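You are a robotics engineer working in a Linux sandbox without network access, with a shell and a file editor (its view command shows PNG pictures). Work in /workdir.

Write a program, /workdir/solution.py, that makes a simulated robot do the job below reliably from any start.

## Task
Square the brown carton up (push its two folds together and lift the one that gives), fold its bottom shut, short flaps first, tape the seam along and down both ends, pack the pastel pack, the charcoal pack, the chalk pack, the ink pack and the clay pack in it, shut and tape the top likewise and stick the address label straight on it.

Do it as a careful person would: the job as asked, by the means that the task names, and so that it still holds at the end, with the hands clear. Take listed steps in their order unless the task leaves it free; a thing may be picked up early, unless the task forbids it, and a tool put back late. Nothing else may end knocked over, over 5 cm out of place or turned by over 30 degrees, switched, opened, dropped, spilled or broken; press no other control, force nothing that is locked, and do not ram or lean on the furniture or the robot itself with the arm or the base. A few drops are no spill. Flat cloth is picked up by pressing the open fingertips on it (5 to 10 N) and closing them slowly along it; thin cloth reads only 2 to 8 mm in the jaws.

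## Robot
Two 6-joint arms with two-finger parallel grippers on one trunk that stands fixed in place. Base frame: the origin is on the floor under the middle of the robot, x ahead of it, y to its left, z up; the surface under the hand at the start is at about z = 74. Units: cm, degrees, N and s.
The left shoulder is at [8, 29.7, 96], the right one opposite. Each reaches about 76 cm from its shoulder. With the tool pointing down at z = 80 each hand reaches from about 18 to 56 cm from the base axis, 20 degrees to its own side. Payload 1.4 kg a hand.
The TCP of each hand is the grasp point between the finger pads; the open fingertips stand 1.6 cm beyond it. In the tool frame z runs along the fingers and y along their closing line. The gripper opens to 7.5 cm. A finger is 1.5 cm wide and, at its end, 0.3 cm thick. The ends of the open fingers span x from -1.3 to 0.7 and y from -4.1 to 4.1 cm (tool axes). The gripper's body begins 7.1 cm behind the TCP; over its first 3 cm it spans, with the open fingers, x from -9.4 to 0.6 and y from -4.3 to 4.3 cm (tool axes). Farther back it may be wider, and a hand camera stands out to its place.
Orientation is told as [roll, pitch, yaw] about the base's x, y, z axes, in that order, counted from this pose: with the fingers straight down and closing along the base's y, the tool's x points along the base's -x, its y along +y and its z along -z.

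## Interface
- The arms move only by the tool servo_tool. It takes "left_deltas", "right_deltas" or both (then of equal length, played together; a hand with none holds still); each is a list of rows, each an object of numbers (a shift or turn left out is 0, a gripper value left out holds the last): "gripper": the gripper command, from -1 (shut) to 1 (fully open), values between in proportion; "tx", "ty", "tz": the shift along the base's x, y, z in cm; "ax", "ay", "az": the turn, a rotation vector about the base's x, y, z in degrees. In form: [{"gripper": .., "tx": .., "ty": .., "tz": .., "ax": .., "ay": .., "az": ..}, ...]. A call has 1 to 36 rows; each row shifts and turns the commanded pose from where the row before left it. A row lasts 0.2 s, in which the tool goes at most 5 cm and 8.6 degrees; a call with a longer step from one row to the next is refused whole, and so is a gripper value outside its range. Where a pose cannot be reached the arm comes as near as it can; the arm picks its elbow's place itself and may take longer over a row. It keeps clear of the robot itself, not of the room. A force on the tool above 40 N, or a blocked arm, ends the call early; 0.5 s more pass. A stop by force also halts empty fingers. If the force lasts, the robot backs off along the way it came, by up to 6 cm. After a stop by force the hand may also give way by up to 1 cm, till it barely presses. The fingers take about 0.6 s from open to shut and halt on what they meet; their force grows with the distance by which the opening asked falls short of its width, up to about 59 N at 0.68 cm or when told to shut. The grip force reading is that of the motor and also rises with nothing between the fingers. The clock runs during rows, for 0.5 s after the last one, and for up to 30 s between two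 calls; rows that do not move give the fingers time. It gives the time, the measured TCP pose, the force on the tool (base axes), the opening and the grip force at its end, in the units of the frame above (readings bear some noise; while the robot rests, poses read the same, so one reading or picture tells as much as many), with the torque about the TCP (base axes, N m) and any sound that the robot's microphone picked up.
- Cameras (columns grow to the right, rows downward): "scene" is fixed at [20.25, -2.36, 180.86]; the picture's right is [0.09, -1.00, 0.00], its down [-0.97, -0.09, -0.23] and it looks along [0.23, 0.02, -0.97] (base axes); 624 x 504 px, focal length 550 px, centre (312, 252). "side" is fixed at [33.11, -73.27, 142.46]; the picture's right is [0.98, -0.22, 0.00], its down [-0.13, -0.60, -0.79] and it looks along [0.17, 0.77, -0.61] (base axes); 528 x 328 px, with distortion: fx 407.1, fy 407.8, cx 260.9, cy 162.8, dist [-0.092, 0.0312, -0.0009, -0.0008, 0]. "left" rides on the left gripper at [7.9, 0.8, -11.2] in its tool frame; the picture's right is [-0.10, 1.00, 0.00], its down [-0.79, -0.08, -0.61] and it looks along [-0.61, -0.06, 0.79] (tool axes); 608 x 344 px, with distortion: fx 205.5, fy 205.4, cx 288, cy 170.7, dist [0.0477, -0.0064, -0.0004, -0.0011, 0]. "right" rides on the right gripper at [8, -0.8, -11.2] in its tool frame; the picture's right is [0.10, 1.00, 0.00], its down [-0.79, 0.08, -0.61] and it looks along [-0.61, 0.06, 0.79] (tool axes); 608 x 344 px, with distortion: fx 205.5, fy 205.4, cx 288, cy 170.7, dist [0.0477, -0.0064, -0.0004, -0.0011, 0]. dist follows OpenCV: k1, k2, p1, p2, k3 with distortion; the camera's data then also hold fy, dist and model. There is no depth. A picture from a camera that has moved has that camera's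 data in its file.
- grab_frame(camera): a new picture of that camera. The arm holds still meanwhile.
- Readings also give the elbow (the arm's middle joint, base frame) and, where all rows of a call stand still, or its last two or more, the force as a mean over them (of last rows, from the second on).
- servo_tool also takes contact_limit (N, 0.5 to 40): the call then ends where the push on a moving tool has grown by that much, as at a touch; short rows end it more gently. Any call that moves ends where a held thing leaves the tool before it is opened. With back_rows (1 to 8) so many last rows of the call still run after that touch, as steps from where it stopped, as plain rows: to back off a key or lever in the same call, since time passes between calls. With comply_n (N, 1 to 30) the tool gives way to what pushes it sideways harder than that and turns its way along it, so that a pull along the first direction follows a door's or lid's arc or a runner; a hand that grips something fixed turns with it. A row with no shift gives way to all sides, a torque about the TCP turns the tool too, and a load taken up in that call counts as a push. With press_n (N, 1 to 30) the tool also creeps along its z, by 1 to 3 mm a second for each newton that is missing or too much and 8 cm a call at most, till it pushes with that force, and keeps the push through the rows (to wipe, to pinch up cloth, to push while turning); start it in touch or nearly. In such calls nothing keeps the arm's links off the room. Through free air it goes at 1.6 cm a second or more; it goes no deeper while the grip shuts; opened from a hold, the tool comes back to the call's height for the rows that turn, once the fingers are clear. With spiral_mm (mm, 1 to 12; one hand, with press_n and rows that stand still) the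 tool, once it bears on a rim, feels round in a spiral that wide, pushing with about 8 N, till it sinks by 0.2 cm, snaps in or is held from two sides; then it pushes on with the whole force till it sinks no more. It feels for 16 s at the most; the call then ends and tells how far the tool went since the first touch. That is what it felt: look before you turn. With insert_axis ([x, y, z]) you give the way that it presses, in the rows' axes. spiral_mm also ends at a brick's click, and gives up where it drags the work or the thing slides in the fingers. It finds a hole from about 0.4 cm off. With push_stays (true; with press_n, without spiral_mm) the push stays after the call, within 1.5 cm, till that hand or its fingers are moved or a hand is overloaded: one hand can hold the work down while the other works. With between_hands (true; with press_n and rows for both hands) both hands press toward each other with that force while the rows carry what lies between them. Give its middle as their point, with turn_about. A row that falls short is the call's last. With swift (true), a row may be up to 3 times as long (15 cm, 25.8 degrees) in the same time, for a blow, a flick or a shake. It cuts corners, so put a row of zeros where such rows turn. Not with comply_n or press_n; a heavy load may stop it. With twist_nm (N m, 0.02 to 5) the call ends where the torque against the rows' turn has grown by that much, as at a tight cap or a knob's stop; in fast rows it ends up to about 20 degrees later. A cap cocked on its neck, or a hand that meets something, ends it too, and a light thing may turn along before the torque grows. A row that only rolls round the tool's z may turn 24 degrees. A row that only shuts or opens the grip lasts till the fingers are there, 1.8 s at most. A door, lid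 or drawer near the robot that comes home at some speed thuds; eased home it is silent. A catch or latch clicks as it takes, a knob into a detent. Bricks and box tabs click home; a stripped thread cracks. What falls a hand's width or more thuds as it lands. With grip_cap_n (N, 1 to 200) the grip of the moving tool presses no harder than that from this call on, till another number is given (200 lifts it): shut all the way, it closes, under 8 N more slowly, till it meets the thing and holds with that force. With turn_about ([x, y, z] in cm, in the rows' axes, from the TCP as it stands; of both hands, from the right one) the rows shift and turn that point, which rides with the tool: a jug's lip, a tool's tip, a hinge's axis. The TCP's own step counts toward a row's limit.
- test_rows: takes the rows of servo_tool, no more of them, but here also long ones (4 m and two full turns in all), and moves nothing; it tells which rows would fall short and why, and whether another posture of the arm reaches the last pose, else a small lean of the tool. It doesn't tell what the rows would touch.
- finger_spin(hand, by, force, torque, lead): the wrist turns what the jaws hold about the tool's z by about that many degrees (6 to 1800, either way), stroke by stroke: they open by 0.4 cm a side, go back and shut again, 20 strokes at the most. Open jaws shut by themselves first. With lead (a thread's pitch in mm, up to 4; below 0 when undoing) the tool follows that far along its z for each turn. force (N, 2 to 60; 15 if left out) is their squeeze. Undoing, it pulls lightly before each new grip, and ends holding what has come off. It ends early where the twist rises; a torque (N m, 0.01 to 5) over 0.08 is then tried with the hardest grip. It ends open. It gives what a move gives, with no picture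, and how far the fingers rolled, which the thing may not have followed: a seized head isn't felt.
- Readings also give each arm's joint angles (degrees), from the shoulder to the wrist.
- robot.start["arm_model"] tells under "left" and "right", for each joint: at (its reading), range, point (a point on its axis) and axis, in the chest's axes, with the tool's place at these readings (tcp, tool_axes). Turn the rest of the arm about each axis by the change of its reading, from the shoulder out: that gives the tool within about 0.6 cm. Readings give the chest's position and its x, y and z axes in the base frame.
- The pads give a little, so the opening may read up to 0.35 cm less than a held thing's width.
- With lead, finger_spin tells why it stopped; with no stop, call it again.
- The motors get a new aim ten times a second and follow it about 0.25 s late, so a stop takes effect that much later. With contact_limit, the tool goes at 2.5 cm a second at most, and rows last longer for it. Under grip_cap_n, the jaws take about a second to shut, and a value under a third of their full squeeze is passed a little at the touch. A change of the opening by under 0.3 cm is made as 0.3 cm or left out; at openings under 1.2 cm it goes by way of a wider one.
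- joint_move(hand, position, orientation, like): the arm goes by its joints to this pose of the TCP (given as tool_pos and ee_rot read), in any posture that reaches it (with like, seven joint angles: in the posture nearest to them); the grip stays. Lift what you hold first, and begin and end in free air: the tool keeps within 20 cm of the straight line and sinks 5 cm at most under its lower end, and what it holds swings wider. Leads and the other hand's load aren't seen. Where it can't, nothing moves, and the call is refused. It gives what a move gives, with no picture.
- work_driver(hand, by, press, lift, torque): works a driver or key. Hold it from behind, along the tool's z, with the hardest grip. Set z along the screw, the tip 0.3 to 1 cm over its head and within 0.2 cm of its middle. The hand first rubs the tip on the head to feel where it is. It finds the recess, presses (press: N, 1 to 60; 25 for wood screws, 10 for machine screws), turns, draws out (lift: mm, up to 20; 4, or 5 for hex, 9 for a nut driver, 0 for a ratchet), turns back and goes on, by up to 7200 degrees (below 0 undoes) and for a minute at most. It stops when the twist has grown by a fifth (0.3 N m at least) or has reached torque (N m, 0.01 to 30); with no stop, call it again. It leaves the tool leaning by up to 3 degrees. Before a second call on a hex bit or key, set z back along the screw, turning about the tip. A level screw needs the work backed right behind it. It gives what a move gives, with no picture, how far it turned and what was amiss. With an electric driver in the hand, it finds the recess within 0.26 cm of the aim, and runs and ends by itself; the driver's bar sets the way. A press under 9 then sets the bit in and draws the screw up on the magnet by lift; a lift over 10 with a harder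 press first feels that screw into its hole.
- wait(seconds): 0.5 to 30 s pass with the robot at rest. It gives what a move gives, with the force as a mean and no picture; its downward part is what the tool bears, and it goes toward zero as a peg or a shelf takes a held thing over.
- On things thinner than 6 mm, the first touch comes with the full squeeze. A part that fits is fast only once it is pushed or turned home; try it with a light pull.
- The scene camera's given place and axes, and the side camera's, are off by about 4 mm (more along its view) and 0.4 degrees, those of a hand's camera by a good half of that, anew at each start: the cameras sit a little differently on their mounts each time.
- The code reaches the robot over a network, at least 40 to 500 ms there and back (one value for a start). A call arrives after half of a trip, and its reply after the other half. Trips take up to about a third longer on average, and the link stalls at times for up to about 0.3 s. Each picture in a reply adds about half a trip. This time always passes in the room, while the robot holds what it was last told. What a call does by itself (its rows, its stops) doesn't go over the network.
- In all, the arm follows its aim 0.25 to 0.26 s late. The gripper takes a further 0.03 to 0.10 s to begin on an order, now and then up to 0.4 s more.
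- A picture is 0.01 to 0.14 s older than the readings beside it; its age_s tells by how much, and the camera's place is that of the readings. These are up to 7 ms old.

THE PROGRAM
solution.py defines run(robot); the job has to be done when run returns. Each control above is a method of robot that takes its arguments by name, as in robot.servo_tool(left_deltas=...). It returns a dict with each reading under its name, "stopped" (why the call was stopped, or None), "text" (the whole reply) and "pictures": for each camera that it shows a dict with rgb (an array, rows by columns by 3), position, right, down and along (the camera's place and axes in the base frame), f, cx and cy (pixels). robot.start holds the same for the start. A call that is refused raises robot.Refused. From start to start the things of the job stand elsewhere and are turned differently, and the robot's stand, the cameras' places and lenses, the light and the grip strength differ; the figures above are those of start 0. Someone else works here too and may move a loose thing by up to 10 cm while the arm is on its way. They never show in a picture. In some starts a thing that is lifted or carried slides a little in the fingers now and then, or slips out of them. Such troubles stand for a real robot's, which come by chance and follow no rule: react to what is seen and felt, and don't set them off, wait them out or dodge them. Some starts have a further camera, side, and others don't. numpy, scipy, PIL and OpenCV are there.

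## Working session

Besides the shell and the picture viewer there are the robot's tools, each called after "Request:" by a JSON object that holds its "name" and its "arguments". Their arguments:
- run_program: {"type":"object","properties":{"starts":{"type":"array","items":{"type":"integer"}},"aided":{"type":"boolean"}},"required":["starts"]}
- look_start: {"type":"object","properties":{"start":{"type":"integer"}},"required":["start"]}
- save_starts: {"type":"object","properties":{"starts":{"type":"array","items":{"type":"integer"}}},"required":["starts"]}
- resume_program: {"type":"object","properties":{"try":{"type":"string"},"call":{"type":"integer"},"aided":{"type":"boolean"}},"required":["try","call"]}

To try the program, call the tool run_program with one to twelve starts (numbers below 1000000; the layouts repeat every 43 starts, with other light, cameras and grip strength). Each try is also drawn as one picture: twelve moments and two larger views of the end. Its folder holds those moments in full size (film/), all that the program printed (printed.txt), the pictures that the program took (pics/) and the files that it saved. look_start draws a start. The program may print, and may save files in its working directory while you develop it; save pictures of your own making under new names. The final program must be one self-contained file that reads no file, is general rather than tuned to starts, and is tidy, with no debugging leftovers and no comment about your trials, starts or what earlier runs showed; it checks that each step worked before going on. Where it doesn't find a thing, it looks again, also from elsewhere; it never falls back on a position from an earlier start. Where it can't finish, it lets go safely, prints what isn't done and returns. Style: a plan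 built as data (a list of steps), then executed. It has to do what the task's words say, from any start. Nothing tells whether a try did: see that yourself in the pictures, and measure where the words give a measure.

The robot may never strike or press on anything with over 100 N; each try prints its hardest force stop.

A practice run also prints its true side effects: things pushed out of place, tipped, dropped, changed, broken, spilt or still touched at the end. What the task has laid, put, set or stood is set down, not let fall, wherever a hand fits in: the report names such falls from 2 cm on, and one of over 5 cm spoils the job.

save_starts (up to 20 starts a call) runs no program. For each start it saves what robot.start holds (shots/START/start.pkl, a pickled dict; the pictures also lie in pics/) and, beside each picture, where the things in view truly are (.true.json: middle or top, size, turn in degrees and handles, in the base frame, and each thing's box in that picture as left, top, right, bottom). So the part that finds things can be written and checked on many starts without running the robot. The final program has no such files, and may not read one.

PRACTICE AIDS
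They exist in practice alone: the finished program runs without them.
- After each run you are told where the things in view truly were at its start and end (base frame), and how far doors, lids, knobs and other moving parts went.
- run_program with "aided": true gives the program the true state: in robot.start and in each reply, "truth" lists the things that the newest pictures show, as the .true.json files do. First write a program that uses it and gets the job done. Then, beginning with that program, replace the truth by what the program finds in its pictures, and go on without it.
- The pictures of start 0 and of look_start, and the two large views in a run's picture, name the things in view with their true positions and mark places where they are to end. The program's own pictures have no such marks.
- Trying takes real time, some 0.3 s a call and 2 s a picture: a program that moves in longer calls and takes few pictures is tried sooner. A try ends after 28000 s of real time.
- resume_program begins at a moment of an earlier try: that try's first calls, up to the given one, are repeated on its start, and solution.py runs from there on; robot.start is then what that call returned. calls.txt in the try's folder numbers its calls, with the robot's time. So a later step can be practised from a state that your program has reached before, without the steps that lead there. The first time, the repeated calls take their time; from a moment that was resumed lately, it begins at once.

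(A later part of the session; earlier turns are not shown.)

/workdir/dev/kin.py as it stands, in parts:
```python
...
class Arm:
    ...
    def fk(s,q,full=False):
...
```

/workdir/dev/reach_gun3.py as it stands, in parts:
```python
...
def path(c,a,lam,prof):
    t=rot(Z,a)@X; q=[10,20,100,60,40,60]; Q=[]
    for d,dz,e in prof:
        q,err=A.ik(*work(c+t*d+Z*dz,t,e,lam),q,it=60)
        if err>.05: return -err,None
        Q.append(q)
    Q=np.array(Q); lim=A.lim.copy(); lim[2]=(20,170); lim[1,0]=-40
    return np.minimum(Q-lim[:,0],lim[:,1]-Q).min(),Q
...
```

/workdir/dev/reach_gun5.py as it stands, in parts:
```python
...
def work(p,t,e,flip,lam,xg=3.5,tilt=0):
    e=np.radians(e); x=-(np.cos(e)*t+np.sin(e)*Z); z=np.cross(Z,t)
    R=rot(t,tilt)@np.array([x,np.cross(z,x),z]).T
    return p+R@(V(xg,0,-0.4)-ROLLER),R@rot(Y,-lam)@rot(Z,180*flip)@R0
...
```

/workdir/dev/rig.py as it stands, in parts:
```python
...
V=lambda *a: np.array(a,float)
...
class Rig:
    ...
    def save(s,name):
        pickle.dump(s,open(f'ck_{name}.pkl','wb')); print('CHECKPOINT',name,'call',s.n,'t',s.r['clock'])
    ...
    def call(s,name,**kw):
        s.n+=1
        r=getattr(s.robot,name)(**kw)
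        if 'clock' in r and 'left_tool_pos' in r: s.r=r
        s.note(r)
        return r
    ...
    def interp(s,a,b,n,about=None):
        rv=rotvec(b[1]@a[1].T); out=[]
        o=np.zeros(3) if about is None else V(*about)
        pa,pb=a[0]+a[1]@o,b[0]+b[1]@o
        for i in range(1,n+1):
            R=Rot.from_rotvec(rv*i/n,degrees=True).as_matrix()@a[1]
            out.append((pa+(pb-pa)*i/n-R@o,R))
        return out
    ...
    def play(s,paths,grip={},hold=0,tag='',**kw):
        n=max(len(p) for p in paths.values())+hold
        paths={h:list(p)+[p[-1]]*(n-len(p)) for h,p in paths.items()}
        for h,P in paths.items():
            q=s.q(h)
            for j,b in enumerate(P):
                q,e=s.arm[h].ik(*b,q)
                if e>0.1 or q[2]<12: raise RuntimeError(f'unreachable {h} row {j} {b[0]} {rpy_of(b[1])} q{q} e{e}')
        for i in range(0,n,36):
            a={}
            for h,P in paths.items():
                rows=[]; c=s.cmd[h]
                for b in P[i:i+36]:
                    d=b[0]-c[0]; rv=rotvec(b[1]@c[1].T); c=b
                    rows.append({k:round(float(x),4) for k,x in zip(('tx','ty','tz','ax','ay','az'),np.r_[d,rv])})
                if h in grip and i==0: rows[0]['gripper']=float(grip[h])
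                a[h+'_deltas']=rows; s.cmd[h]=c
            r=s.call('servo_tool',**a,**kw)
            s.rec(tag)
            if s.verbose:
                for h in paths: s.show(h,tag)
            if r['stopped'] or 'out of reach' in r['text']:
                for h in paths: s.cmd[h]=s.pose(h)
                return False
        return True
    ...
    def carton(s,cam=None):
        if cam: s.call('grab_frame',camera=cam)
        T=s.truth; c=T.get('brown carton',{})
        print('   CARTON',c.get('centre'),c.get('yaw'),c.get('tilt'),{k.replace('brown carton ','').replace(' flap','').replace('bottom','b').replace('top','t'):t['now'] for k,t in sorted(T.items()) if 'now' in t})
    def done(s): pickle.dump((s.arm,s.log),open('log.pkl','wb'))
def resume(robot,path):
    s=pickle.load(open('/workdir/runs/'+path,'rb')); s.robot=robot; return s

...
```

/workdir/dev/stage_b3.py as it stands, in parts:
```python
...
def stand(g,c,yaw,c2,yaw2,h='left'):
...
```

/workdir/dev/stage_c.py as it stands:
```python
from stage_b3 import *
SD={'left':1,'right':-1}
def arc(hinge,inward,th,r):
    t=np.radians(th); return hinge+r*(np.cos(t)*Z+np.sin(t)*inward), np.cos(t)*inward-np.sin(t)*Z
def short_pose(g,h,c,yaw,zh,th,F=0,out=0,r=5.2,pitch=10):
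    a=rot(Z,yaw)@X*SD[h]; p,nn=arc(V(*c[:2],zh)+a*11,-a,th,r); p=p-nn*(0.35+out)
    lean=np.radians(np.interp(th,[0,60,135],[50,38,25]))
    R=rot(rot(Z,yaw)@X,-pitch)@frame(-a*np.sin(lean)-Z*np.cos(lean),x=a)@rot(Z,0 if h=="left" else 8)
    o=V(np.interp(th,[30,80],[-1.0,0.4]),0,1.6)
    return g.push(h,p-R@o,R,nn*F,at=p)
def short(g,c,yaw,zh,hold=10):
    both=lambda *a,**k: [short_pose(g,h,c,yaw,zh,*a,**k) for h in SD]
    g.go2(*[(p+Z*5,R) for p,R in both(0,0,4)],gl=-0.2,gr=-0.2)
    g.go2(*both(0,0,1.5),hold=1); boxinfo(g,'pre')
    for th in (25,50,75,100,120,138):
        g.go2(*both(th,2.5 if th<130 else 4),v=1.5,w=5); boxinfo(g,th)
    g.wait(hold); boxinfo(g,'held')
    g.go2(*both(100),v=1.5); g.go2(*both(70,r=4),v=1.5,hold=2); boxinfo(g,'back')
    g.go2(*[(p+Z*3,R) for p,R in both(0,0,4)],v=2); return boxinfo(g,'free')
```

Request:
{"name": "resume_program", "arguments": {"try": "028_start39", "call": 40, "aided": true}}

```text
start 39: the program crashed; ended at 99 s after 23 calls; force stops 0; side effects: none; picture: runs/037_start39/film.png
truly, at the start (base frame, cm): brown carton middle [33.1, 3.2, 74.2], turned -80.0 degrees; pastel pack middle [41.2, 26.0, 75.2], turned -178.0 degrees; brown carton inside top [28.7, 2.5, 81.8], turned -80.0 degrees; charcoal pack middle [30.7, 37.0, 75.1], turned 94.0 degrees; chalk pack middle [55.1, 13.8, 75.4], turned -60.0 degrees; ink pack middle [63.8, 33.4, 76.0], turned -92.0 degrees; clay pack middle [63.3, 2.5, 75.2], turned -75.0 degrees; address label middle [68.5, -21.7, 81.5], turned -100.0 degrees; brown carton front bottom flap middle [24.3, 1.8, 74.2], turned to 0.0 degrees (shut 90.0, open 0.0); brown carton left bottom flap middle [24.1, 5.3, 74.8], turned to 0.0 degrees (shut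 90.0, open 0.0); brown carton back bottom flap middle [26.8, -13.0, 75.1], turned to 0.0 degrees (shut 90.0, open 0.0); brown carton left wall middle [32.5, 6.7, 74.8], turned to 2.0 degrees (shut 90.0, open 0.0); brown carton back wall middle [35.6, -11.5, 75.1], turned to 178.0 degrees (shut 90.0, open 0.0); brown carton right bottom flap middle [27.8, -16.4, 74.4], turned to -0.0 degrees (shut 90.0, open 0.0); brown carton right wall middle [36.2, -15.0, 74.4], turned to 2.0 degrees (shut 90.0, open 0.0); brown carton front top flap middle [41.8, 4.7, 74.2], turned to 0.0 degrees (shut 90.0, open 0.0)
truly, at the end (base frame, cm): brown carton middle [31.5, -3.2, 86.6], turned -71.0 degrees; pastel pack middle [41.2, 26.0, 75.2], turned -178.0 degrees; charcoal pack middle [30.7, 37.0, 75.1], turned 94.0 degrees; chalk pack middle [55.1, 13.8, 75.4], turned -60.0 degrees; ink pack middle [63.8, 33.4, 76.0], turned -92.0 degrees; clay pack middle [63.3, 2.5, 75.2], turned -75.0 degrees; address label middle [68.5, -21.7, 81.5], turned -100.0 degrees; brown carton left bottom flap middle [35.5, 9.2, 95.1], turned to 1.3 degrees (shut 90.0, open 0.0); brown carton front bottom flap middle [31.5, -3.2, 95.5], turned to -0.0 degrees (shut 90.0, open 0.0); brown carton left wall middle [35.4, 9.3, 86.6], turned to 85.4 degrees (shut 90.0, open 0.0); brown carton back bottom flap middle [46.4, 0.6, 95.5], turned to -0.0 degrees (shut 90.0, open 0.0); brown carton right bottom flap middle [42.6, -11.9, 95.1], turned to 0.2 degrees (shut 90.0, open 0.0); brown carton right wall middle [42.6, -11.9, 86.6], turned to 85.4 degrees (shut 90.0, open 0.0); brown carton back wall middle [46.4, 0.6, 86.6], turned to 94.6 degrees (shut 90.0, open 0.0); red tape gun middle [41.9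, -30.9, 76.9], turned 13.0 degrees; brown carton left top flap middle [35.4, 9.3, 78.2], turned to -0.0 degrees (shut 90.0, open 0.0)
truly, parts that move: brown carton front bottom flap turns from 90 (shut) to 0 (open) degrees: 0 at the start, 0 to 0 on the way, -0 at the end; brown carton left bottom flap turns from 90 (shut) to 0 (open) degrees: 0 at the start, -9.2 to 2.4 on the way, 1.3 at the end; brown carton back bottom flap turns from 90 (shut) to 0 (open) degrees: 0 at the start, 0 to 0 on the way, -0 at the end; brown carton left wall turns from 90 (shut) to 0 (open) degrees: 2 at the start, 2 to 91.3 on the way, 85.4 at the end; brown carton back wall turns from 90 (shut) to 0 (open) degrees: 178 at the start, 88.7 to 178 on the way, 94.6 at the end; brown carton right bottom flap turns from 90 (shut) to 0 (open) degrees: -0 at the start, -0 to 0.2 on the way, 0.2 at the end; brown carton right wall turns from 90 (shut) to 0 (open) degrees: 2 at the start, 2 to 85.8 on the way, 85.4 at the end; brown carton front top flap turns from 90 (shut) to 0 (open) degrees: 0 at the start, -0.3 to 0 on the way, -0.3 at the end
[42] pre l t75.9 p[17.5  1.3 99.1] e[0. 0. 0.] dq[-0.   0.1 -0.2  0.1  0.   0. ] F[-0.7, -0.7, 1.0] w7.5  ["left hand out of reach, approached as far as the arm can: row 21 (row 21: the arm would meet the robot's body; short by 1.1 cm and 7.0 degrees)"] 
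[43] in l t78.3 p[24.3  1.9 97.2] e[-0.2 -0.   0.1] dq[ 0.7  1.3  0.5 -3.5  1.5 -2. ] F[-1.8, -0.6, 1.4] w7.5   
in c [33.2  2.3 85.4] yaw 11 axis [[-0.98, -0.19, 0.0]] shear 91.3 {} 
[45] shut l t80.4 p[24.4  1.8 97.8] e[-0.1 -0.2  0.7] dq[ 0.7  1.3  0.3 -5.6  2.  -3.3] F[-0.1, 0.2, 3.2] w0.27   
shut c [33.1  2.3 85.4] yaw 11 axis [[-0.98, -0.2, 0.01]] shear 91.2 {'lb': -9} 
(16, 11) c [32.5  2.4 89.2] yaw 11 axis [[-0.93, -0.19, 0.31]] shear 86.9 {} 
(45, 28) c [35.1 -0.9 93.2] yaw 27 axis [[-0.56, -0.33, 0.76]] shear 85.8 {'lb': -2} 
(60, 52) c [37.6 -3.  94. ] yaw 51 axis [[-0.22, -0.31, 0.93]] shear 85.8 {'lb': -4} 
(72, 72) c [38.  -2.6 92.2] yaw 71 axis [[0.01, -0.16, 0.99]] shear 85.8 {'lb': -5} 
(88, 105) c [38.8 -1.  90.6] yaw -255 axis [[-0.02, 0.17, 0.98]] shear 85.8 {'lb': -6} 
[57] down l t93.1 p[33.3  8.6 95.3] e[-0.4 -0.2  0.2] dq[ 0.3 -0.1 -0.6  1.1 -1.2 -0.9] F[-1.9, 2.7, 1.8] w0.26   
down c [39.  -1.2 86.6] yaw -255 axis [[0.0, 0.0, 1.0]] shear 85.8 {'lb': -5} 
[59] level l t94.8 p[33.4  8.1 95.2] e[-0.5 -0.2  0.2] dq[ 0.1 -0.3 -0.5  0.9 -1.5 -1.2] F[-1.8, 3.0, 1.3] w0.25   
level c [39.  -1.3 86.6] yaw -256 axis [[0.0, 0.0, 1.0]] shear 85.4 {'lb': 2} 
open c [39.  -1.3 86.6] yaw -256 axis [[0.0, 0.0, 1.0]] shear 85.4 {} 
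CHECKPOINT up call 63 t 99.1
Traceback (most recent call last):
  File "solution.py", line 8, in run
    g.save('up'); print({k:t['centre'] for k,t in g.truth.items() if 'carton' in k})
                           ~^^^^^^^^^^
KeyError: 'centre'
```

```bash
cd /workdir
cat > solution.py <<'E'
import sys; sys.path.insert(0,'/workdir/dev')
from stage_c import *
def run(robot):
    g=resume(robot,'037_start39/ck_up.pkl'); g.verbose=False
    try:
        short(g,V(39,-1.3,86.6),106,91.3)
        g.save('short')
    finally: g.done()
E
sed -i "s/    for th in (25,50,75,100,120,138):/    for th in (25,50,75,100,120,138):/; s/g.go2(\*both(th,2.5 if th<130 else 4),v=1.5,w=5); boxinfo(g,th)/g.go2(*both(th,2.5 if th<130 else 4),v=1.5,w=5); boxinfo(g,th); print('     ',g.r['left_force'],g.r['right_force'])/" dev/stage_c.py
```

```text
(no output)
```

Request:
{"name": "resume_program", "arguments": {"try": "037_start39", "call": 63, "aided": true}}

```text
start 39: the program crashed; ended at 99 s after 0 calls; force stops 0; side effects: none; picture: runs/038_start39/film.png
truly, at the start (base frame, cm): brown carton middle [33.1, 3.2, 74.2], turned -80.0 degrees; pastel pack middle [41.2, 26.0, 75.2], turned -178.0 degrees; brown carton inside top [28.7, 2.5, 81.8], turned -80.0 degrees; charcoal pack middle [30.7, 37.0, 75.1], turned 94.0 degrees; chalk pack middle [55.1, 13.8, 75.4], turned -60.0 degrees; ink pack middle [63.8, 33.4, 76.0], turned -92.0 degrees; clay pack middle [63.3, 2.5, 75.2], turned -75.0 degrees; address label middle [68.5, -21.7, 81.5], turned -100.0 degrees; brown carton front bottom flap middle [24.3, 1.8, 74.2], turned to 0.0 degrees (shut 90.0, open 0.0); brown carton left bottom flap middle [24.1, 5.3, 74.8], turned to 0.0 degrees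 (shut 90.0, open 0.0); brown carton back bottom flap middle [26.8, -13.0, 75.1], turned to 0.0 degrees (shut 90.0, open 0.0); brown carton left wall middle [32.5, 6.7, 74.8], turned to 2.0 degrees (shut 90.0, open 0.0); brown carton back wall middle [35.6, -11.5, 75.1], turned to 178.0 degrees (shut 90.0, open 0.0); brown carton right bottom flap middle [27.8, -16.4, 74.4], turned to -0.0 degrees (shut 90.0, open 0.0); brown carton right wall middle [36.2, -15.0, 74.4], turned to 2.0 degrees (shut 90.0, open 0.0); brown carton front top flap middle [41.8, 4.7, 74.2], turned to 0.0 degrees (shut 90.0, open 0.0)
truly, at the end (base frame, cm): brown carton middle [31.5, -3.2, 86.6], turned -71.0 degrees; pastel pack middle [41.2, 26.0, 75.2], turned -178.0 degrees; charcoal pack middle [30.7, 37.0, 75.1], turned 94.0 degrees; chalk pack middle [55.1, 13.8, 75.4], turned -60.0 degrees; ink pack middle [63.8, 33.4, 76.0], turned -92.0 degrees; clay pack middle [63.3, 2.5, 75.2], turned -75.0 degrees; address label middle [68.5, -21.7, 81.5], turned -100.0 degrees; brown carton left bottom flap middle [35.5, 9.2, 95.1], turned to 1.3 degrees (shut 90.0, open 0.0); brown carton front bottom flap middle [31.5, -3.2, 95.5], turned to -0.0 degrees (shut 90.0, open 0.0); brown carton left wall middle [35.4, 9.3, 86.6], turned to 85.4 degrees (shut 90.0, open 0.0); brown carton back bottom flap middle [46.4, 0.6, 95.5], turned to -0.0 degrees (shut 90.0, open 0.0); brown carton right bottom flap middle [42.6, -11.9, 95.1], turned to 0.2 degrees (shut 90.0, open 0.0); brown carton right wall middle [42.6, -11.9, 86.6], turned to 85.4 degrees (shut 90.0, open 0.0); brown carton back wall middle [46.4, 0.6, 86.6], turned to 94.6 degrees (shut 90.0, open 0.0); red tape gun middle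 [41.9, -30.9, 76.9], turned 13.0 degrees; brown carton left top flap middle [35.4, 9.3, 78.2], turned to -0.0 degrees (shut 90.0, open 0.0)
truly, parts that move: brown carton front bottom flap turns from 90 (shut) to 0 (open) degrees: 0 at the start, 0 to 0 on the way, -0 at the end; brown carton left bottom flap turns from 90 (shut) to 0 (open) degrees: 0 at the start, -9.2 to 2.4 on the way, 1.3 at the end; brown carton back bottom flap turns from 90 (shut) to 0 (open) degrees: 0 at the start, 0 to 0 on the way, -0 at the end; brown carton left wall turns from 90 (shut) to 0 (open) degrees: 2 at the start, 2 to 91.3 on the way, 85.4 at the end; brown carton back wall turns from 90 (shut) to 0 (open) degrees: 178 at the start, 88.7 to 178 on the way, 94.6 at the end; brown carton right bottom flap turns from 90 (shut) to 0 (open) degrees: -0 at the start, -0 to 0.2 on the way, 0.2 at the end; brown carton right wall turns from 90 (shut) to 0 (open) degrees: 2 at the start, 2 to 85.4 on the way, 85.4 at the end; brown carton front top flap turns from 90 (shut) to 0 (open) degrees: 0 at the start, -0.3 to 0 on the way, -0.3 at the end
Traceback (most recent call last):
  File "solution.py", line 6, in run
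    short(g,V(39,-1.3,86.6),106,91.3)
    ~~~~~^^^^^^^^^^^^^^^^^^^^^^^^^^^^
  File "/workdir/dev/stage_c.py", line 13, in short
    g.go2(*[(p+Z*5,R) for p,R in both(0,0,4)],gl=-0.2,gr=-0.2)
    ~~~~~^^^^^^^^^^^^^^^^^^^^^^^^^^^^^^^^^^^^^^^^^^^^^^^^^^^^^
  File "/workdir/dev/rig.py", line 86, in go2
    return s.play({h:s.interp(s.cmd[h],T[h],n) for h in T},g,hold,**kw)
           ~~~~~~^^^^^^^^^^^^^^^^^^^^^^^^^^^^^^^^^^^^^^^^^^^^^^^^^^^^^^
  File "/workdir/dev/rig.py", line 58, in play
    if e>0.1 or q[2]<12: raise RuntimeError(f'unreachable {h} row {j} {b[0]} {rpy_of(b[1])} q{q} e{e}')
                         ^^^^^^^^^^^^^^^^^^^^^^^^^^^^^^^^^^^^^^^^^^^^^^^^^^^^^^^^^^^^^^^^^^^^^^^^^^^^^^
RuntimeError: unreachable right row 15 [ 43.57 -17.9  101.74] [ -6.04 -50.47 105.52] q[   3.08   28.     67.23   88.     39.5  -102.26] e1.2263728899730826
```

```bash
mkdir -p /workdir/parts && cd /workdir && cat > parts/p0_head.py <<'E'
"""Squares up, tapes, packs, shuts and labels the brown carton.

Lengths are in cm, angles in degrees and forces in N, in the robot's base frame.
A pose is a pair (point, rotation matrix).
"""
import cv2
import numpy as np
from scipy.optimize import least_squares, minimize
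from scipy.spatial.transform import Rotation

X, Y, Z = np.eye(3)
DOWN = np.diag([-1.0, 1.0, -1.0])
SIDE = {"left": 1, "right": -1}
TABLE = 74.0


class Failed(Exception):
    """A step did not work."""


def vec(*values):
    return np.array(values, float)


def norm(v):
    return np.linalg.norm(v, axis=-1)


def unit(v):
    return v / norm(v)[..., None]


def sin(degrees):
    return np.sin(np.radians(degrees))


def cos(degrees):
    return np.cos(np.radians(degrees))


def heading(v):
    return np.degrees(np.arctan2(v[..., 1], v[..., 0]))


def wrap(degrees, period=360):
    return (degrees + period / 2) % period - period / 2


def turn(axis, degrees):
    return Rotation.from_rotvec(np.multiply.outer(np.radians(degrees), unit(axis))).as_matrix()


def turn_between(a, b):
    return Rotation.from_matrix(b @ a.T).as_rotvec(degrees=True)


def frame(z, x):
    """The rotation whose z axis is z and whose x axis is nearest to x."""
    z = unit(z)
    y = unit(np.cross(z, x))
    return np.stack([np.cross(y, z), y, z], -1)


def at_height(point, z):
    return vec(point[0], point[1], z)


def shifted(pose, by):
    return pose[0] + by, pose[1]


def backed(pose, by):
    """The pose drawn back along its fingers."""
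    return pose[0] - by * pose[1][:, 2], pose[1]


def placing(spot, point, rotation):
    """The pose that puts a spot given in tool axes on a point."""
    return point - rotation @ spot, rotation

E
cat > parts/p1_motion.py <<'E'

# ---------------------------------------------------------------- the arms

UPPER_ARM, FOREARM, WRIST, HAND, HAND_OFFSET, ELBOW_KINK = 26.4, 25.22, 7.4, 16.63, 4.4, 13.76
JOINT_LOW, JOINT_HIGH = vec(-148, -88, 22, -88, 2, -118), vec(173, 118, 175, 88, 178, 118)
JOINT_STIFFNESS = vec(80, 80, 80, 10, 10, 10) * 100
OPEN = 7.5


def arm_base(hand):
    return vec(6, 30 * SIDE[hand], 96)


def forward(hand, q):
    """Tool point, tool axes and the chain shoulder, elbow, wrist, hand for joint angles (..., 6)."""
    s = SIDE[hand]
    q1, q2, q3, q4, q5, q6 = (q[..., i, None] for i in range(6))
    out = cos(q1) * X - s * sin(q1) * Y
    side = np.cross(Z, out)
    shoulder = arm_base(hand) + 2 * out
    elbow = shoulder + UPPER_ARM * (sin(q2) * out + cos(q2) * Z)
    wrist = elbow + FOREARM * (sin(q2 + q3 - ELBOW_KINK) * out + cos(q2 + q3 - ELBOW_KINK) * Z)
    link = sin(q2 + q3 + q4) * out + cos(q2 + q3 + q4) * Z
    root = wrist + WRIST * link
    z = sin(q5) * link - s * cos(q5) * side
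    across = sin(q5) * side + s * cos(q5) * link
    y = cos(q6) * across - s * sin(q6) * np.cross(z, across)
    x = np.cross(y, z)
    return root + HAND * z + HAND_OFFSET * x, np.stack([x, y, z], -1), (shoulder, elbow, wrist, root)


def inverse(hand, point, rotation):
    """Joint angles for poses, and how many degrees they keep from the arm's limits."""
    s = SIDE[hand]
    x, y, z = (rotation[..., i] for i in range(3))
    d = point - HAND * z - HAND_OFFSET * x - arm_base(hand)
    out = unit(d * (1, 1, 0))
    side = np.cross(Z, out)
    swing = np.degrees(np.arcsin(np.clip((z * side).sum(-1), -1, 1)))
    pitch = np.degrees(np.arctan2(-z[..., 2], (z * out).sum(-1)))
    link = cos(pitch)[..., None] * out - sin(pitch)[..., None] * Z
    u, v = (d * out).sum(-1) - 2 - WRIST * cos(pitch), d[..., 2] + WRIST * sin(pitch)
    span = np.hypot(u, v)
    bend = np.degrees(np.arccos(np.clip((span ** 2 - UPPER_ARM ** 2 - FOREARM ** 2) / (2 * UPPER_ARM * FOREARM), -1, 1)))
    q2 = np.degrees(np.arctan2(u, v) - np.arctan2(FOREARM * sin(bend), UPPER_ARM + FOREARM * cos(bend)))
    q3 = bend + ELBOW_KINK
    across = cos(swing)[..., None] * side - sin(swing)[..., None] * link
    roll = np.degrees(np.arctan2((np.cross(across, y) * z).sum(-1), (across * y).sum(-1)))
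    q = np.stack([-s * heading(d), q2, q3, pitch - q2 - q3 + 90, 90 + s * swing, -s * roll], -1)
    beyond = np.maximum(span - UPPER_ARM - FOREARM, 0)
    return q, np.minimum(q - JOINT_LOW, JOINT_HIGH - q).min(-1) - 10 * beyond


def pushing(hand, pose, spot, force):
    """The aim with which the soft joints bring a spot of the tool to bear with this force at this pose."""
    q = inverse(hand, *pose)[0]
    point, rotation, _ = forward(hand, q + np.vstack([np.zeros(6), 0.01 * np.eye(6)]))
    spots = point + rotation @ spot
    torque = (spots[1:] - spots[0]) @ force / np.radians(0.01)
    return forward(hand, np.clip(q + np.degrees(torque / JOINT_STIFFNESS), JOINT_LOW + 1, JOINT_HIGH - 1))[:2]


def hand_balls(width):
    """Balls (x, y, z, radius) in tool axes that fill the gripper and its camera."""
    finger = [(-0.3, 0.2, 1.0, 0.6), (-0.6, 0.3, -0.8, 1.0), (-2.2, 0.3, -1.0, 0.7), (-0.8, 0.7, -3.2, 1.3),
              (-3.8, 0.5, -3.4, 1.2), (-1.0, 0.9, -5.8, 1.5), (-4.0, 0.8, -5.8, 1.5), (-6.6, 0.6, -6.0, 1.3)]
    balls = [(x, s * (y + width / 2), z, r) for x, y, z, r in finger for s in (-1, 1)]
    balls += [(x, y, -8.8, 1.8) for x in (-1.2, -4.4, -7.6) for y in (-3, 0, 3)]
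    balls += [(-4.4, 0, -12.5, 3.3), (1.5, 0, -12, 1.0), (4.5, 0, -12, 1.0), (8.5, 0, -12.2, 2.0)]
    return np.array(balls)


def arm_balls(hand, q, balls):
    """Centres (..., n, 3) and radii (n) of the balls of a whole arm."""
    point, rotation, (shoulder, elbow, wrist, root) = forward(hand, q)
    links = [elbow + f * (wrist - elbow) for f in (0, 0.25, 0.5, 0.75, 1)] + [root, (shoulder + elbow) / 2]
    tool = point[..., None, :] + balls[:, :3] @ np.swapaxes(rotation, -1, -2)
    return np.concatenate([np.stack(links, -2), tool], -2), np.r_[5, 4, 3.6, 3.6, 4, 4, 4.5, balls[:, 3]]


def block(centre, half, rotation=np.eye(3)):
    return vec(*centre), rotation, vec(*half)


def block_distance(solid, points):
    centre, rotation, half = solid
    d = np.abs((points - centre) @ rotation) - half
    return norm(np.maximum(d, 0)) + np.minimum(d.max(-1), 0)


def between(a, b, count):
    spin = turn_between(a[1], b[1])
    return [(a[0] + f * (b[0] - a[0]), Rotation.from_rotvec(f * spin, degrees=True).as_matrix() @ a[1])
            for f in np.arange(1, count + 1) / count]


class Rig:
    """Moves the arms, and knows what they must keep clear of."""

    def __init__(self, robot):
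        self.robot, self.reading = robot, robot.start
        self.aim = {hand: self.pose(hand) for hand in SIDE}
        self.load = {hand: np.zeros((0, 4)) for hand in SIDE}
        self.solids = {"table": block((80, 0, TABLE - 5), (70, 120, 5)), "mount": block((-5, 0, 86), (20, 45, 3)),
                       "mast": block((-4, 0, 130), (3, 3, 45))}
        self.random = np.random.default_rng(0)

    def pose(self, hand):
        rotation = Rotation.from_euler("xyz", self.reading[hand + "_ee_rot"], degrees=True).as_matrix()
        return vec(*self.reading[hand + "_tool_pos"]), rotation @ DOWN

    def spot(self, hand, spot):
        point, rotation = self.pose(hand)
        return point + rotation @ spot

    def width(self, hand):
        return self.reading[hand + "_width"]

    def force(self, hand):
        return vec(*self.reading[hand + "_force"])

    def call(self, control, **arguments):
        reply = getattr(self.robot, control)(**arguments)
        if "left_tool_pos" in reply:
            self.reading = reply
        return reply

    def wait(self, seconds):
        self.call("wait", seconds=seconds)

    def play(self, paths, widths=None, hold=0, **options):
        """Runs the hands through lists of poses, a row each. Tells why they stopped, if they did."""
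        count = max(len(path) for path in paths.values()) + hold
        paths = {hand: path + path[-1:] * (count - len(path)) for hand, path in paths.items()}
        for first in range(0, count, 36):
            deltas = {}
            for hand, path in paths.items():
                rows = deltas[hand + "_deltas"] = []
                for pose in path[first:first + 36]:
                    step = np.r_[pose[0] - self.aim[hand][0], turn_between(self.aim[hand][1], pose[1])]
                    rows.append(dict(zip(("tx", "ty", "tz", "ax", "ay", "az"), step.round(4).tolist())))
                    self.aim[hand] = pose
                if first == 0 and hand in (widths or {}):
                    rows[0]["gripper"] = float(np.clip(2 * widths[hand] / OPEN - 1, -1, 1))
            reply = self.call("servo_tool", **deltas, **options)
            stop = reply["stopped"] or ("out of reach" if "out of reach" in reply["text"] else None)
            if stop:
                self.aim.update({hand: self.pose(hand) for hand in paths})
                return stop
        return None

    def follow(self, ways, speed=3.0, spin=7.0, **options):
        """Moves the hands together on straight lines through lists of poses."""
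        paths = {hand: [self.aim[hand]] for hand in ways}
        for goals in zip(*ways.values()):
            count = 1
            for hand, goal in zip(ways, goals):
                last = paths[hand][-1]
                joints = np.abs(inverse(hand, *goal)[0] - inverse(hand, *last)[0]).max()
                count = max(count, norm(goal[0] - last[0]) / speed, norm(turn_between(last[1], goal[1])) / spin, joints / 9)
            for hand, goal in zip(ways, goals):
                paths[hand] += between(paths[hand][-1], goal, int(np.ceil(count - 1e-6)))
        return self.play({hand: path[1:] for hand, path in paths.items()}, **options)

    def line(self, hand, *poses, width=None, **options):
        return self.follow({hand: poses}, widths=None if width is None else {hand: width}, **options)

    def shift(self, hand, by, **options):
        return self.line(hand, shifted(self.aim[hand], by), **options)

    def grip(self, hand, width, **options):
        return self.line(hand, self.aim[hand], width=width, hold=3, **options)

    def settle(self, hand, point, within=0.2, tries=2):
        """Takes out what friction and load leave between the tool and a point."""
        for _ in range(tries):
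            error = point - self.pose(hand)[0]
            if norm(error) > within:
                self.shift(hand, error, hold=1)

    def clearance(self, hand, q, width=None, ignore=(), other=True):
        """The least gap between an arm, with its load, and the solids and the other arm."""
        balls = np.vstack([hand_balls(self.width(hand) if width is None else width), self.load[hand]])
        centres, radii = arm_balls(hand, q, balls)
        gaps = [(block_distance(solid, centres) - radii).min(-1) for name, solid in self.solids.items()
                if not name.startswith(ignore)]
        if other:
            far = "right" if hand == "left" else "left"
            balls = np.vstack([hand_balls(self.width(far)), self.load[far]])
            others, sizes = arm_balls(far, inverse(far, *self.pose(far))[0], balls)
            squares = (centres ** 2).sum(-1)[..., None] + (others ** 2).sum(-1) - 2 * centres @ others.T
            gaps.append((np.sqrt(np.maximum(squares, 0)) - radii[:, None] - sizes).min((-1, -2)) - 1)
        return np.min(gaps, 0)

    def route(self, hand, goal, width, ignore):
        """Joint angles through which an arm gets to a pose with room to spare."""
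        (start, _), (end, margin) = inverse(hand, *self.aim[hand]), inverse(hand, *goal)
        if margin < 0:
            raise Failed(f"the {hand} arm cannot reach {goal[0].round()}")
        ends = self.clearance(hand, np.array([start, end]), width, ignore)
        f = np.linspace(0, 1, 25)
        wanted = np.minimum(3, np.minimum(ends[0] - 0.3 + 8 * f, ends[1] - 0.3 + 8 * (1 - f)))
        mix = np.array([np.interp(f, (0, 1 / 3, 2 / 3, 1), row) for row in np.eye(4)]).T
        best, cost, spread = start + np.linspace(0, 1, 4)[:, None] * (end - start), np.inf, 0
        for spread in (0, 15, 25, 25, 15, 30, 10, 20, 10, 30, 10, 5):
            ways = best + np.zeros((60 if spread else 1, 1, 1))
            ways[:, 1:3] += spread * self.random.normal(size=(len(ways), 1, 6)) * (0.7, 1, 1, 1, 1, 0.5)
            ways[:, 1:3] += spread * self.random.normal(size=(len(ways), 2, 6)) * 0.4
            ways[:, 1:3] = np.clip(ways[:, 1:3], JOINT_LOW + (5, 60, 8, 2, 8, 0), JOINT_HIGH - (5, 5, 4, 2, 8, 0))
            lack = np.maximum(wanted - self.clearance(hand, mix @ ways, width, ignore), 0).max(-1)
            costs = 400 * lack + np.abs(np.diff(ways, axis=1)).max(-1).sum(-1)
            if costs.min() < cost:
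                best, cost, short = ways[costs.argmin()], costs.min(), lack[costs.argmin()]
            if short < 0.2:
                break
        if short > 2:
            raise Failed(f"the {hand} arm finds no free way to {goal[0].round()}")
        return best

    def travel(self, hand, goal, width=None, ignore=(), speed=4.6, spin=8.0, hold=0):
        """Moves a hand through free air, round what is in the way."""
        way = self.route(hand, goal, None if width is None else max(width, self.width(hand)), ignore)
        f = np.linspace(0, 3, 241)
        q = np.array([np.interp(f, range(4), joint) for joint in way.T]).T
        points, rotations, _ = forward(hand, q)
        spins = Rotation.from_matrix(rotations[1:] @ np.swapaxes(rotations[:-1], 1, 2)).magnitude()
        rows = np.max([norm(np.diff(points, axis=0)) / speed, np.degrees(spins) / spin, np.abs(np.diff(q, axis=0)).max(1) / 10], 0)
        rows = np.r_[0, np.cumsum(rows * np.interp(f[1:], (0, 0.3, 2.6, 3), (1.6, 1, 1, 1.8)) + 1e-6)]
        marks = np.interp(np.linspace(0, rows[-1], int(rows[-1]) + 2)[1:], rows, f)
        points, rotations, _ = forward(hand, np.array([np.interp(marks, range(4), joint) for joint in way.T]).T)
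        stop = self.play({hand: list(zip(points, rotations))}, None if width is None else {hand: width}, hold)
        if stop:
            raise Failed(f"the {hand} arm was stopped on its way: {stop}")

E
cat > dev/dv.py <<'E'
"""dev layer: loads the parts into one namespace, adds logging, truth and checkpoints"""
import glob, pickle, os, sys, time
for _f in sorted(glob.glob('/workdir/parts/p*.py')): exec(compile(open(_f).read(),_f,'exec'),globals())
np.set_printoptions(precision=2,suppress=True,linewidth=220)
V=vec
class DRig(Rig):
    def __init__(s,robot,n=0):
        Rig.__init__(s,robot); s.n=n; s.truth={}; s.k=0; s.note(robot.start); s.log=[]
    def __getstate__(s): return {k:v for k,v in s.__dict__.items() if k!='robot'}
    def note(s,r):
        for t in r.get('truth') or []: s.truth[t['name']]=t
    def call(s,control,**kw):
        s.n+=1; r=Rig.call(s,control,**kw); s.note(r)
        if control=='servo_tool' and 'out of reach' in r['text']: print('   !! [%d]'%s.n,[l[:200] for l in r['text'].split('\n') if 'out of reach' in l])
        elif r.get('stopped') and 'contact_limit' not in kw: print('   !! [%d]'%s.n,r['stopped'][:110])
        return r
    def show(s,h,tag=''):
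        p,R=s.pose(h); q,m=inverse(h,*s.aim[h])
        print(f"[{s.n}] {tag} {h[0]} t{s.reading['clock']} p{p.round(1)} e{(p-s.aim[h][0]).round(1)} r{turn_between(s.aim[h][1],R).round(0)} m{m:.0f} F{s.force(h)} w{s.width(h)}")
    def pic(s,cam,name=''):
        r=s.call('grab_frame',camera=cam); P=r['pictures'][cam]; s.k+=1; name=f'p{s.k:02d}_{name}_{cam}'
        cv2.imwrite(name+'.png',P['rgb'][:,:,::-1])
        pickle.dump(dict(P=P,r={k:v for k,v in s.reading.items() if k not in('pictures','arm_model')},truth=r.get('truth'),aim=dict(s.aim)),open(name+'.pkl','wb'))
        return P
    def save(s,name,extra=None):
        pickle.dump((s,extra),open(f'ck_{name}.pkl','wb')); print('CHECKPOINT',name,'call',s.n,'t',s.reading['clock'])
    def box(s,tag='',cam='scene'):
        r=s.call('grab_frame',camera=cam); T={t['name']:t for t in r['truth']}
        W={k:V(*T[n]['centre']) for k,n in (('f','brown carton'),('b','brown carton back wall'),('l','brown carton left wall'),('r','brown carton right wall')) if n in T}
        ax=[T[n]['axis'] for n in T if n.endswith('wall')]
        fl=' '.join('%s%s%d'%(k[13],k.split()[3][0],round(t['now'])) for k,t in sorted(T.items()) if k.endswith('flap') and abs(t['now'])>1.5)
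        c=(W['f']+W['b'])/2 if 'f' in W and 'b' in W else (W['l']+W['r'])/2 if 'l' in W and 'r' in W else None
        yaw=T['brown carton']['yaw']%180 if 'brown carton' in T else None
        if tag is not None: print(tag,'c',None if c is None else c.round(1),'yaw',yaw,'axis',ax[:1],'shear',s.truth['brown carton left wall']['now'],fl,'F',s.force('left').round(),s.force('right').round())
        return c,yaw
    def world(s):
        for k,t in s.truth.items():
            if k.endswith('pack') or k in('red tape gun','label feeder'):
                s.solids[k.split()[-2] if 'gun' not in k else 'gun']=block(t['centre'],V(*t['size'])/2,turn(Z,t['yaw']))
def old(robot,path):
    sys.path.insert(0,'/workdir/dev'); o=pickle.load(open('/workdir/runs/'+path,'rb'))
    s=DRig.__new__(DRig); s.robot=type('R',(),{'start':o.r}); Rig.__init__(s,s.robot); s.robot=robot; s.aim=dict(o.cmd); s.n=o.n; s.truth=o.truth; s.k=0; return s
def resume(robot,path):
    s,extra=pickle.load(open('/workdir/runs/'+path,'rb')); s.robot=robot; s.k=0; return s,extra
E
cat > /tmp/t.py <<'E'
import sys; sys.path.insert(0,'/workdir/dev')
from dv import *
import kin
st=pickle.load(open('/workdir/shots/3/start.pkl','rb'))
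for h in SIDE:
    A=kin.Arm(st['arm_model'][h],V(*st['chest position']))
    for k in range(3):
        q=np.random.uniform([-40,-10,60,-60,30,-100],[80,60,150,60,150,100])
        p,R=A.fk(q); p2,R2,_=forward(h,q); q3,m=inverse(h,p2,R2)
        print((p-p2).round(2),turn_between(R,R2).round(2),(q3-q).round(3))
print({tuple(pickle.load(open(f'/workdir/shots/{n}/start.pkl','rb'))['chest position']) for n in range(40)})
R=type('R',(),{'start':st}); g=DRig(R)
g.solids['box']=block((39,-1,86.5),(11.3,7.8,12.6),turn(Z,105))
g.play=lambda paths,*a,**k: print(len(paths['right']),np.array([p for p,_ in paths['right']])[::3].round().tolist())
t=time.time(); g.travel('right',(V(44,-25,84),turn(Z,100)@DOWN)); print(time.time()-t)
E
python /tmp/t.py
```

```text
[-0.01  0.01 -0.  ] [-0.  0. -0.] [ 0. -0.  0. -0.  0. -0.]
[-0.    0.   -0.02] [ 0.01 -0.    0.  ] [-0.  0.  0. -0. -0.  0.]
[-0.01  0.   -0.01] [ 0.01 -0.   -0.  ] [-0. -0.  0.  0.  0.  0.]
[ 0.01  0.01 -0.  ] [-0.    0.   -0.01] [ 0. -0.  0.  0.  0.  0.]
[0.   0.02 0.  ] [-0.    0.01 -0.  ] [-0. -0.  0. -0.  0.  0.]
[ 0.    0.01 -0.  ] [-0.    0.01 -0.01] [ 0.  0. -0.  0.  0.  0.]
{(-0.01, -0.01, 96.01), (0.01, -0.0, 96.02), (-0.01, 0.02, 96.01), (0.0, -0.02, 96.0), (0.02, 0.01, 96.0), (0.0, 0.01, 95.98), (-0.01, 0.01, 95.99), (0.01, 0.02, 96.0), (0.0, 0.02, 96.02), (0.0, -0.0, 95.99), (-0.01, -0.01, 95.99), (-0.0, 0.01, 96.01), (0.0, 0.01, 96.0), (-0.01, -0.0, 96.01), (-0.01, 0.0, 96.0), (0.01, -0.0, 96.01), (-0.0, -0.01, 96.01), (-0.0, -0.01, 96.0), (-0.0, 0.0, 96.02), (-0.01, -0.02, 96.01), (-0.01, -0.02, 96.0), (0.01, 0.01, 95.98), (0.0, 0.02, 96.0), (0.02, -0.01, 95.99), (0.0, -0.0, 95.98), (-0.01, -0.0, 95.99), (0.01, 0.01, 96.01)}
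22 [[25.0, -3.0, 99.0], [16.0, -6.0, 99.0], [16.0, -11.0, 100.0], [25.0, -19.0, 104.0], [30.0, -30.0, 111.0], [37.0, -29.0, 104.0], [42.0, -26.0, 93.0], [44.0, -25.0, 84.0]]
0.10042357444763184
```

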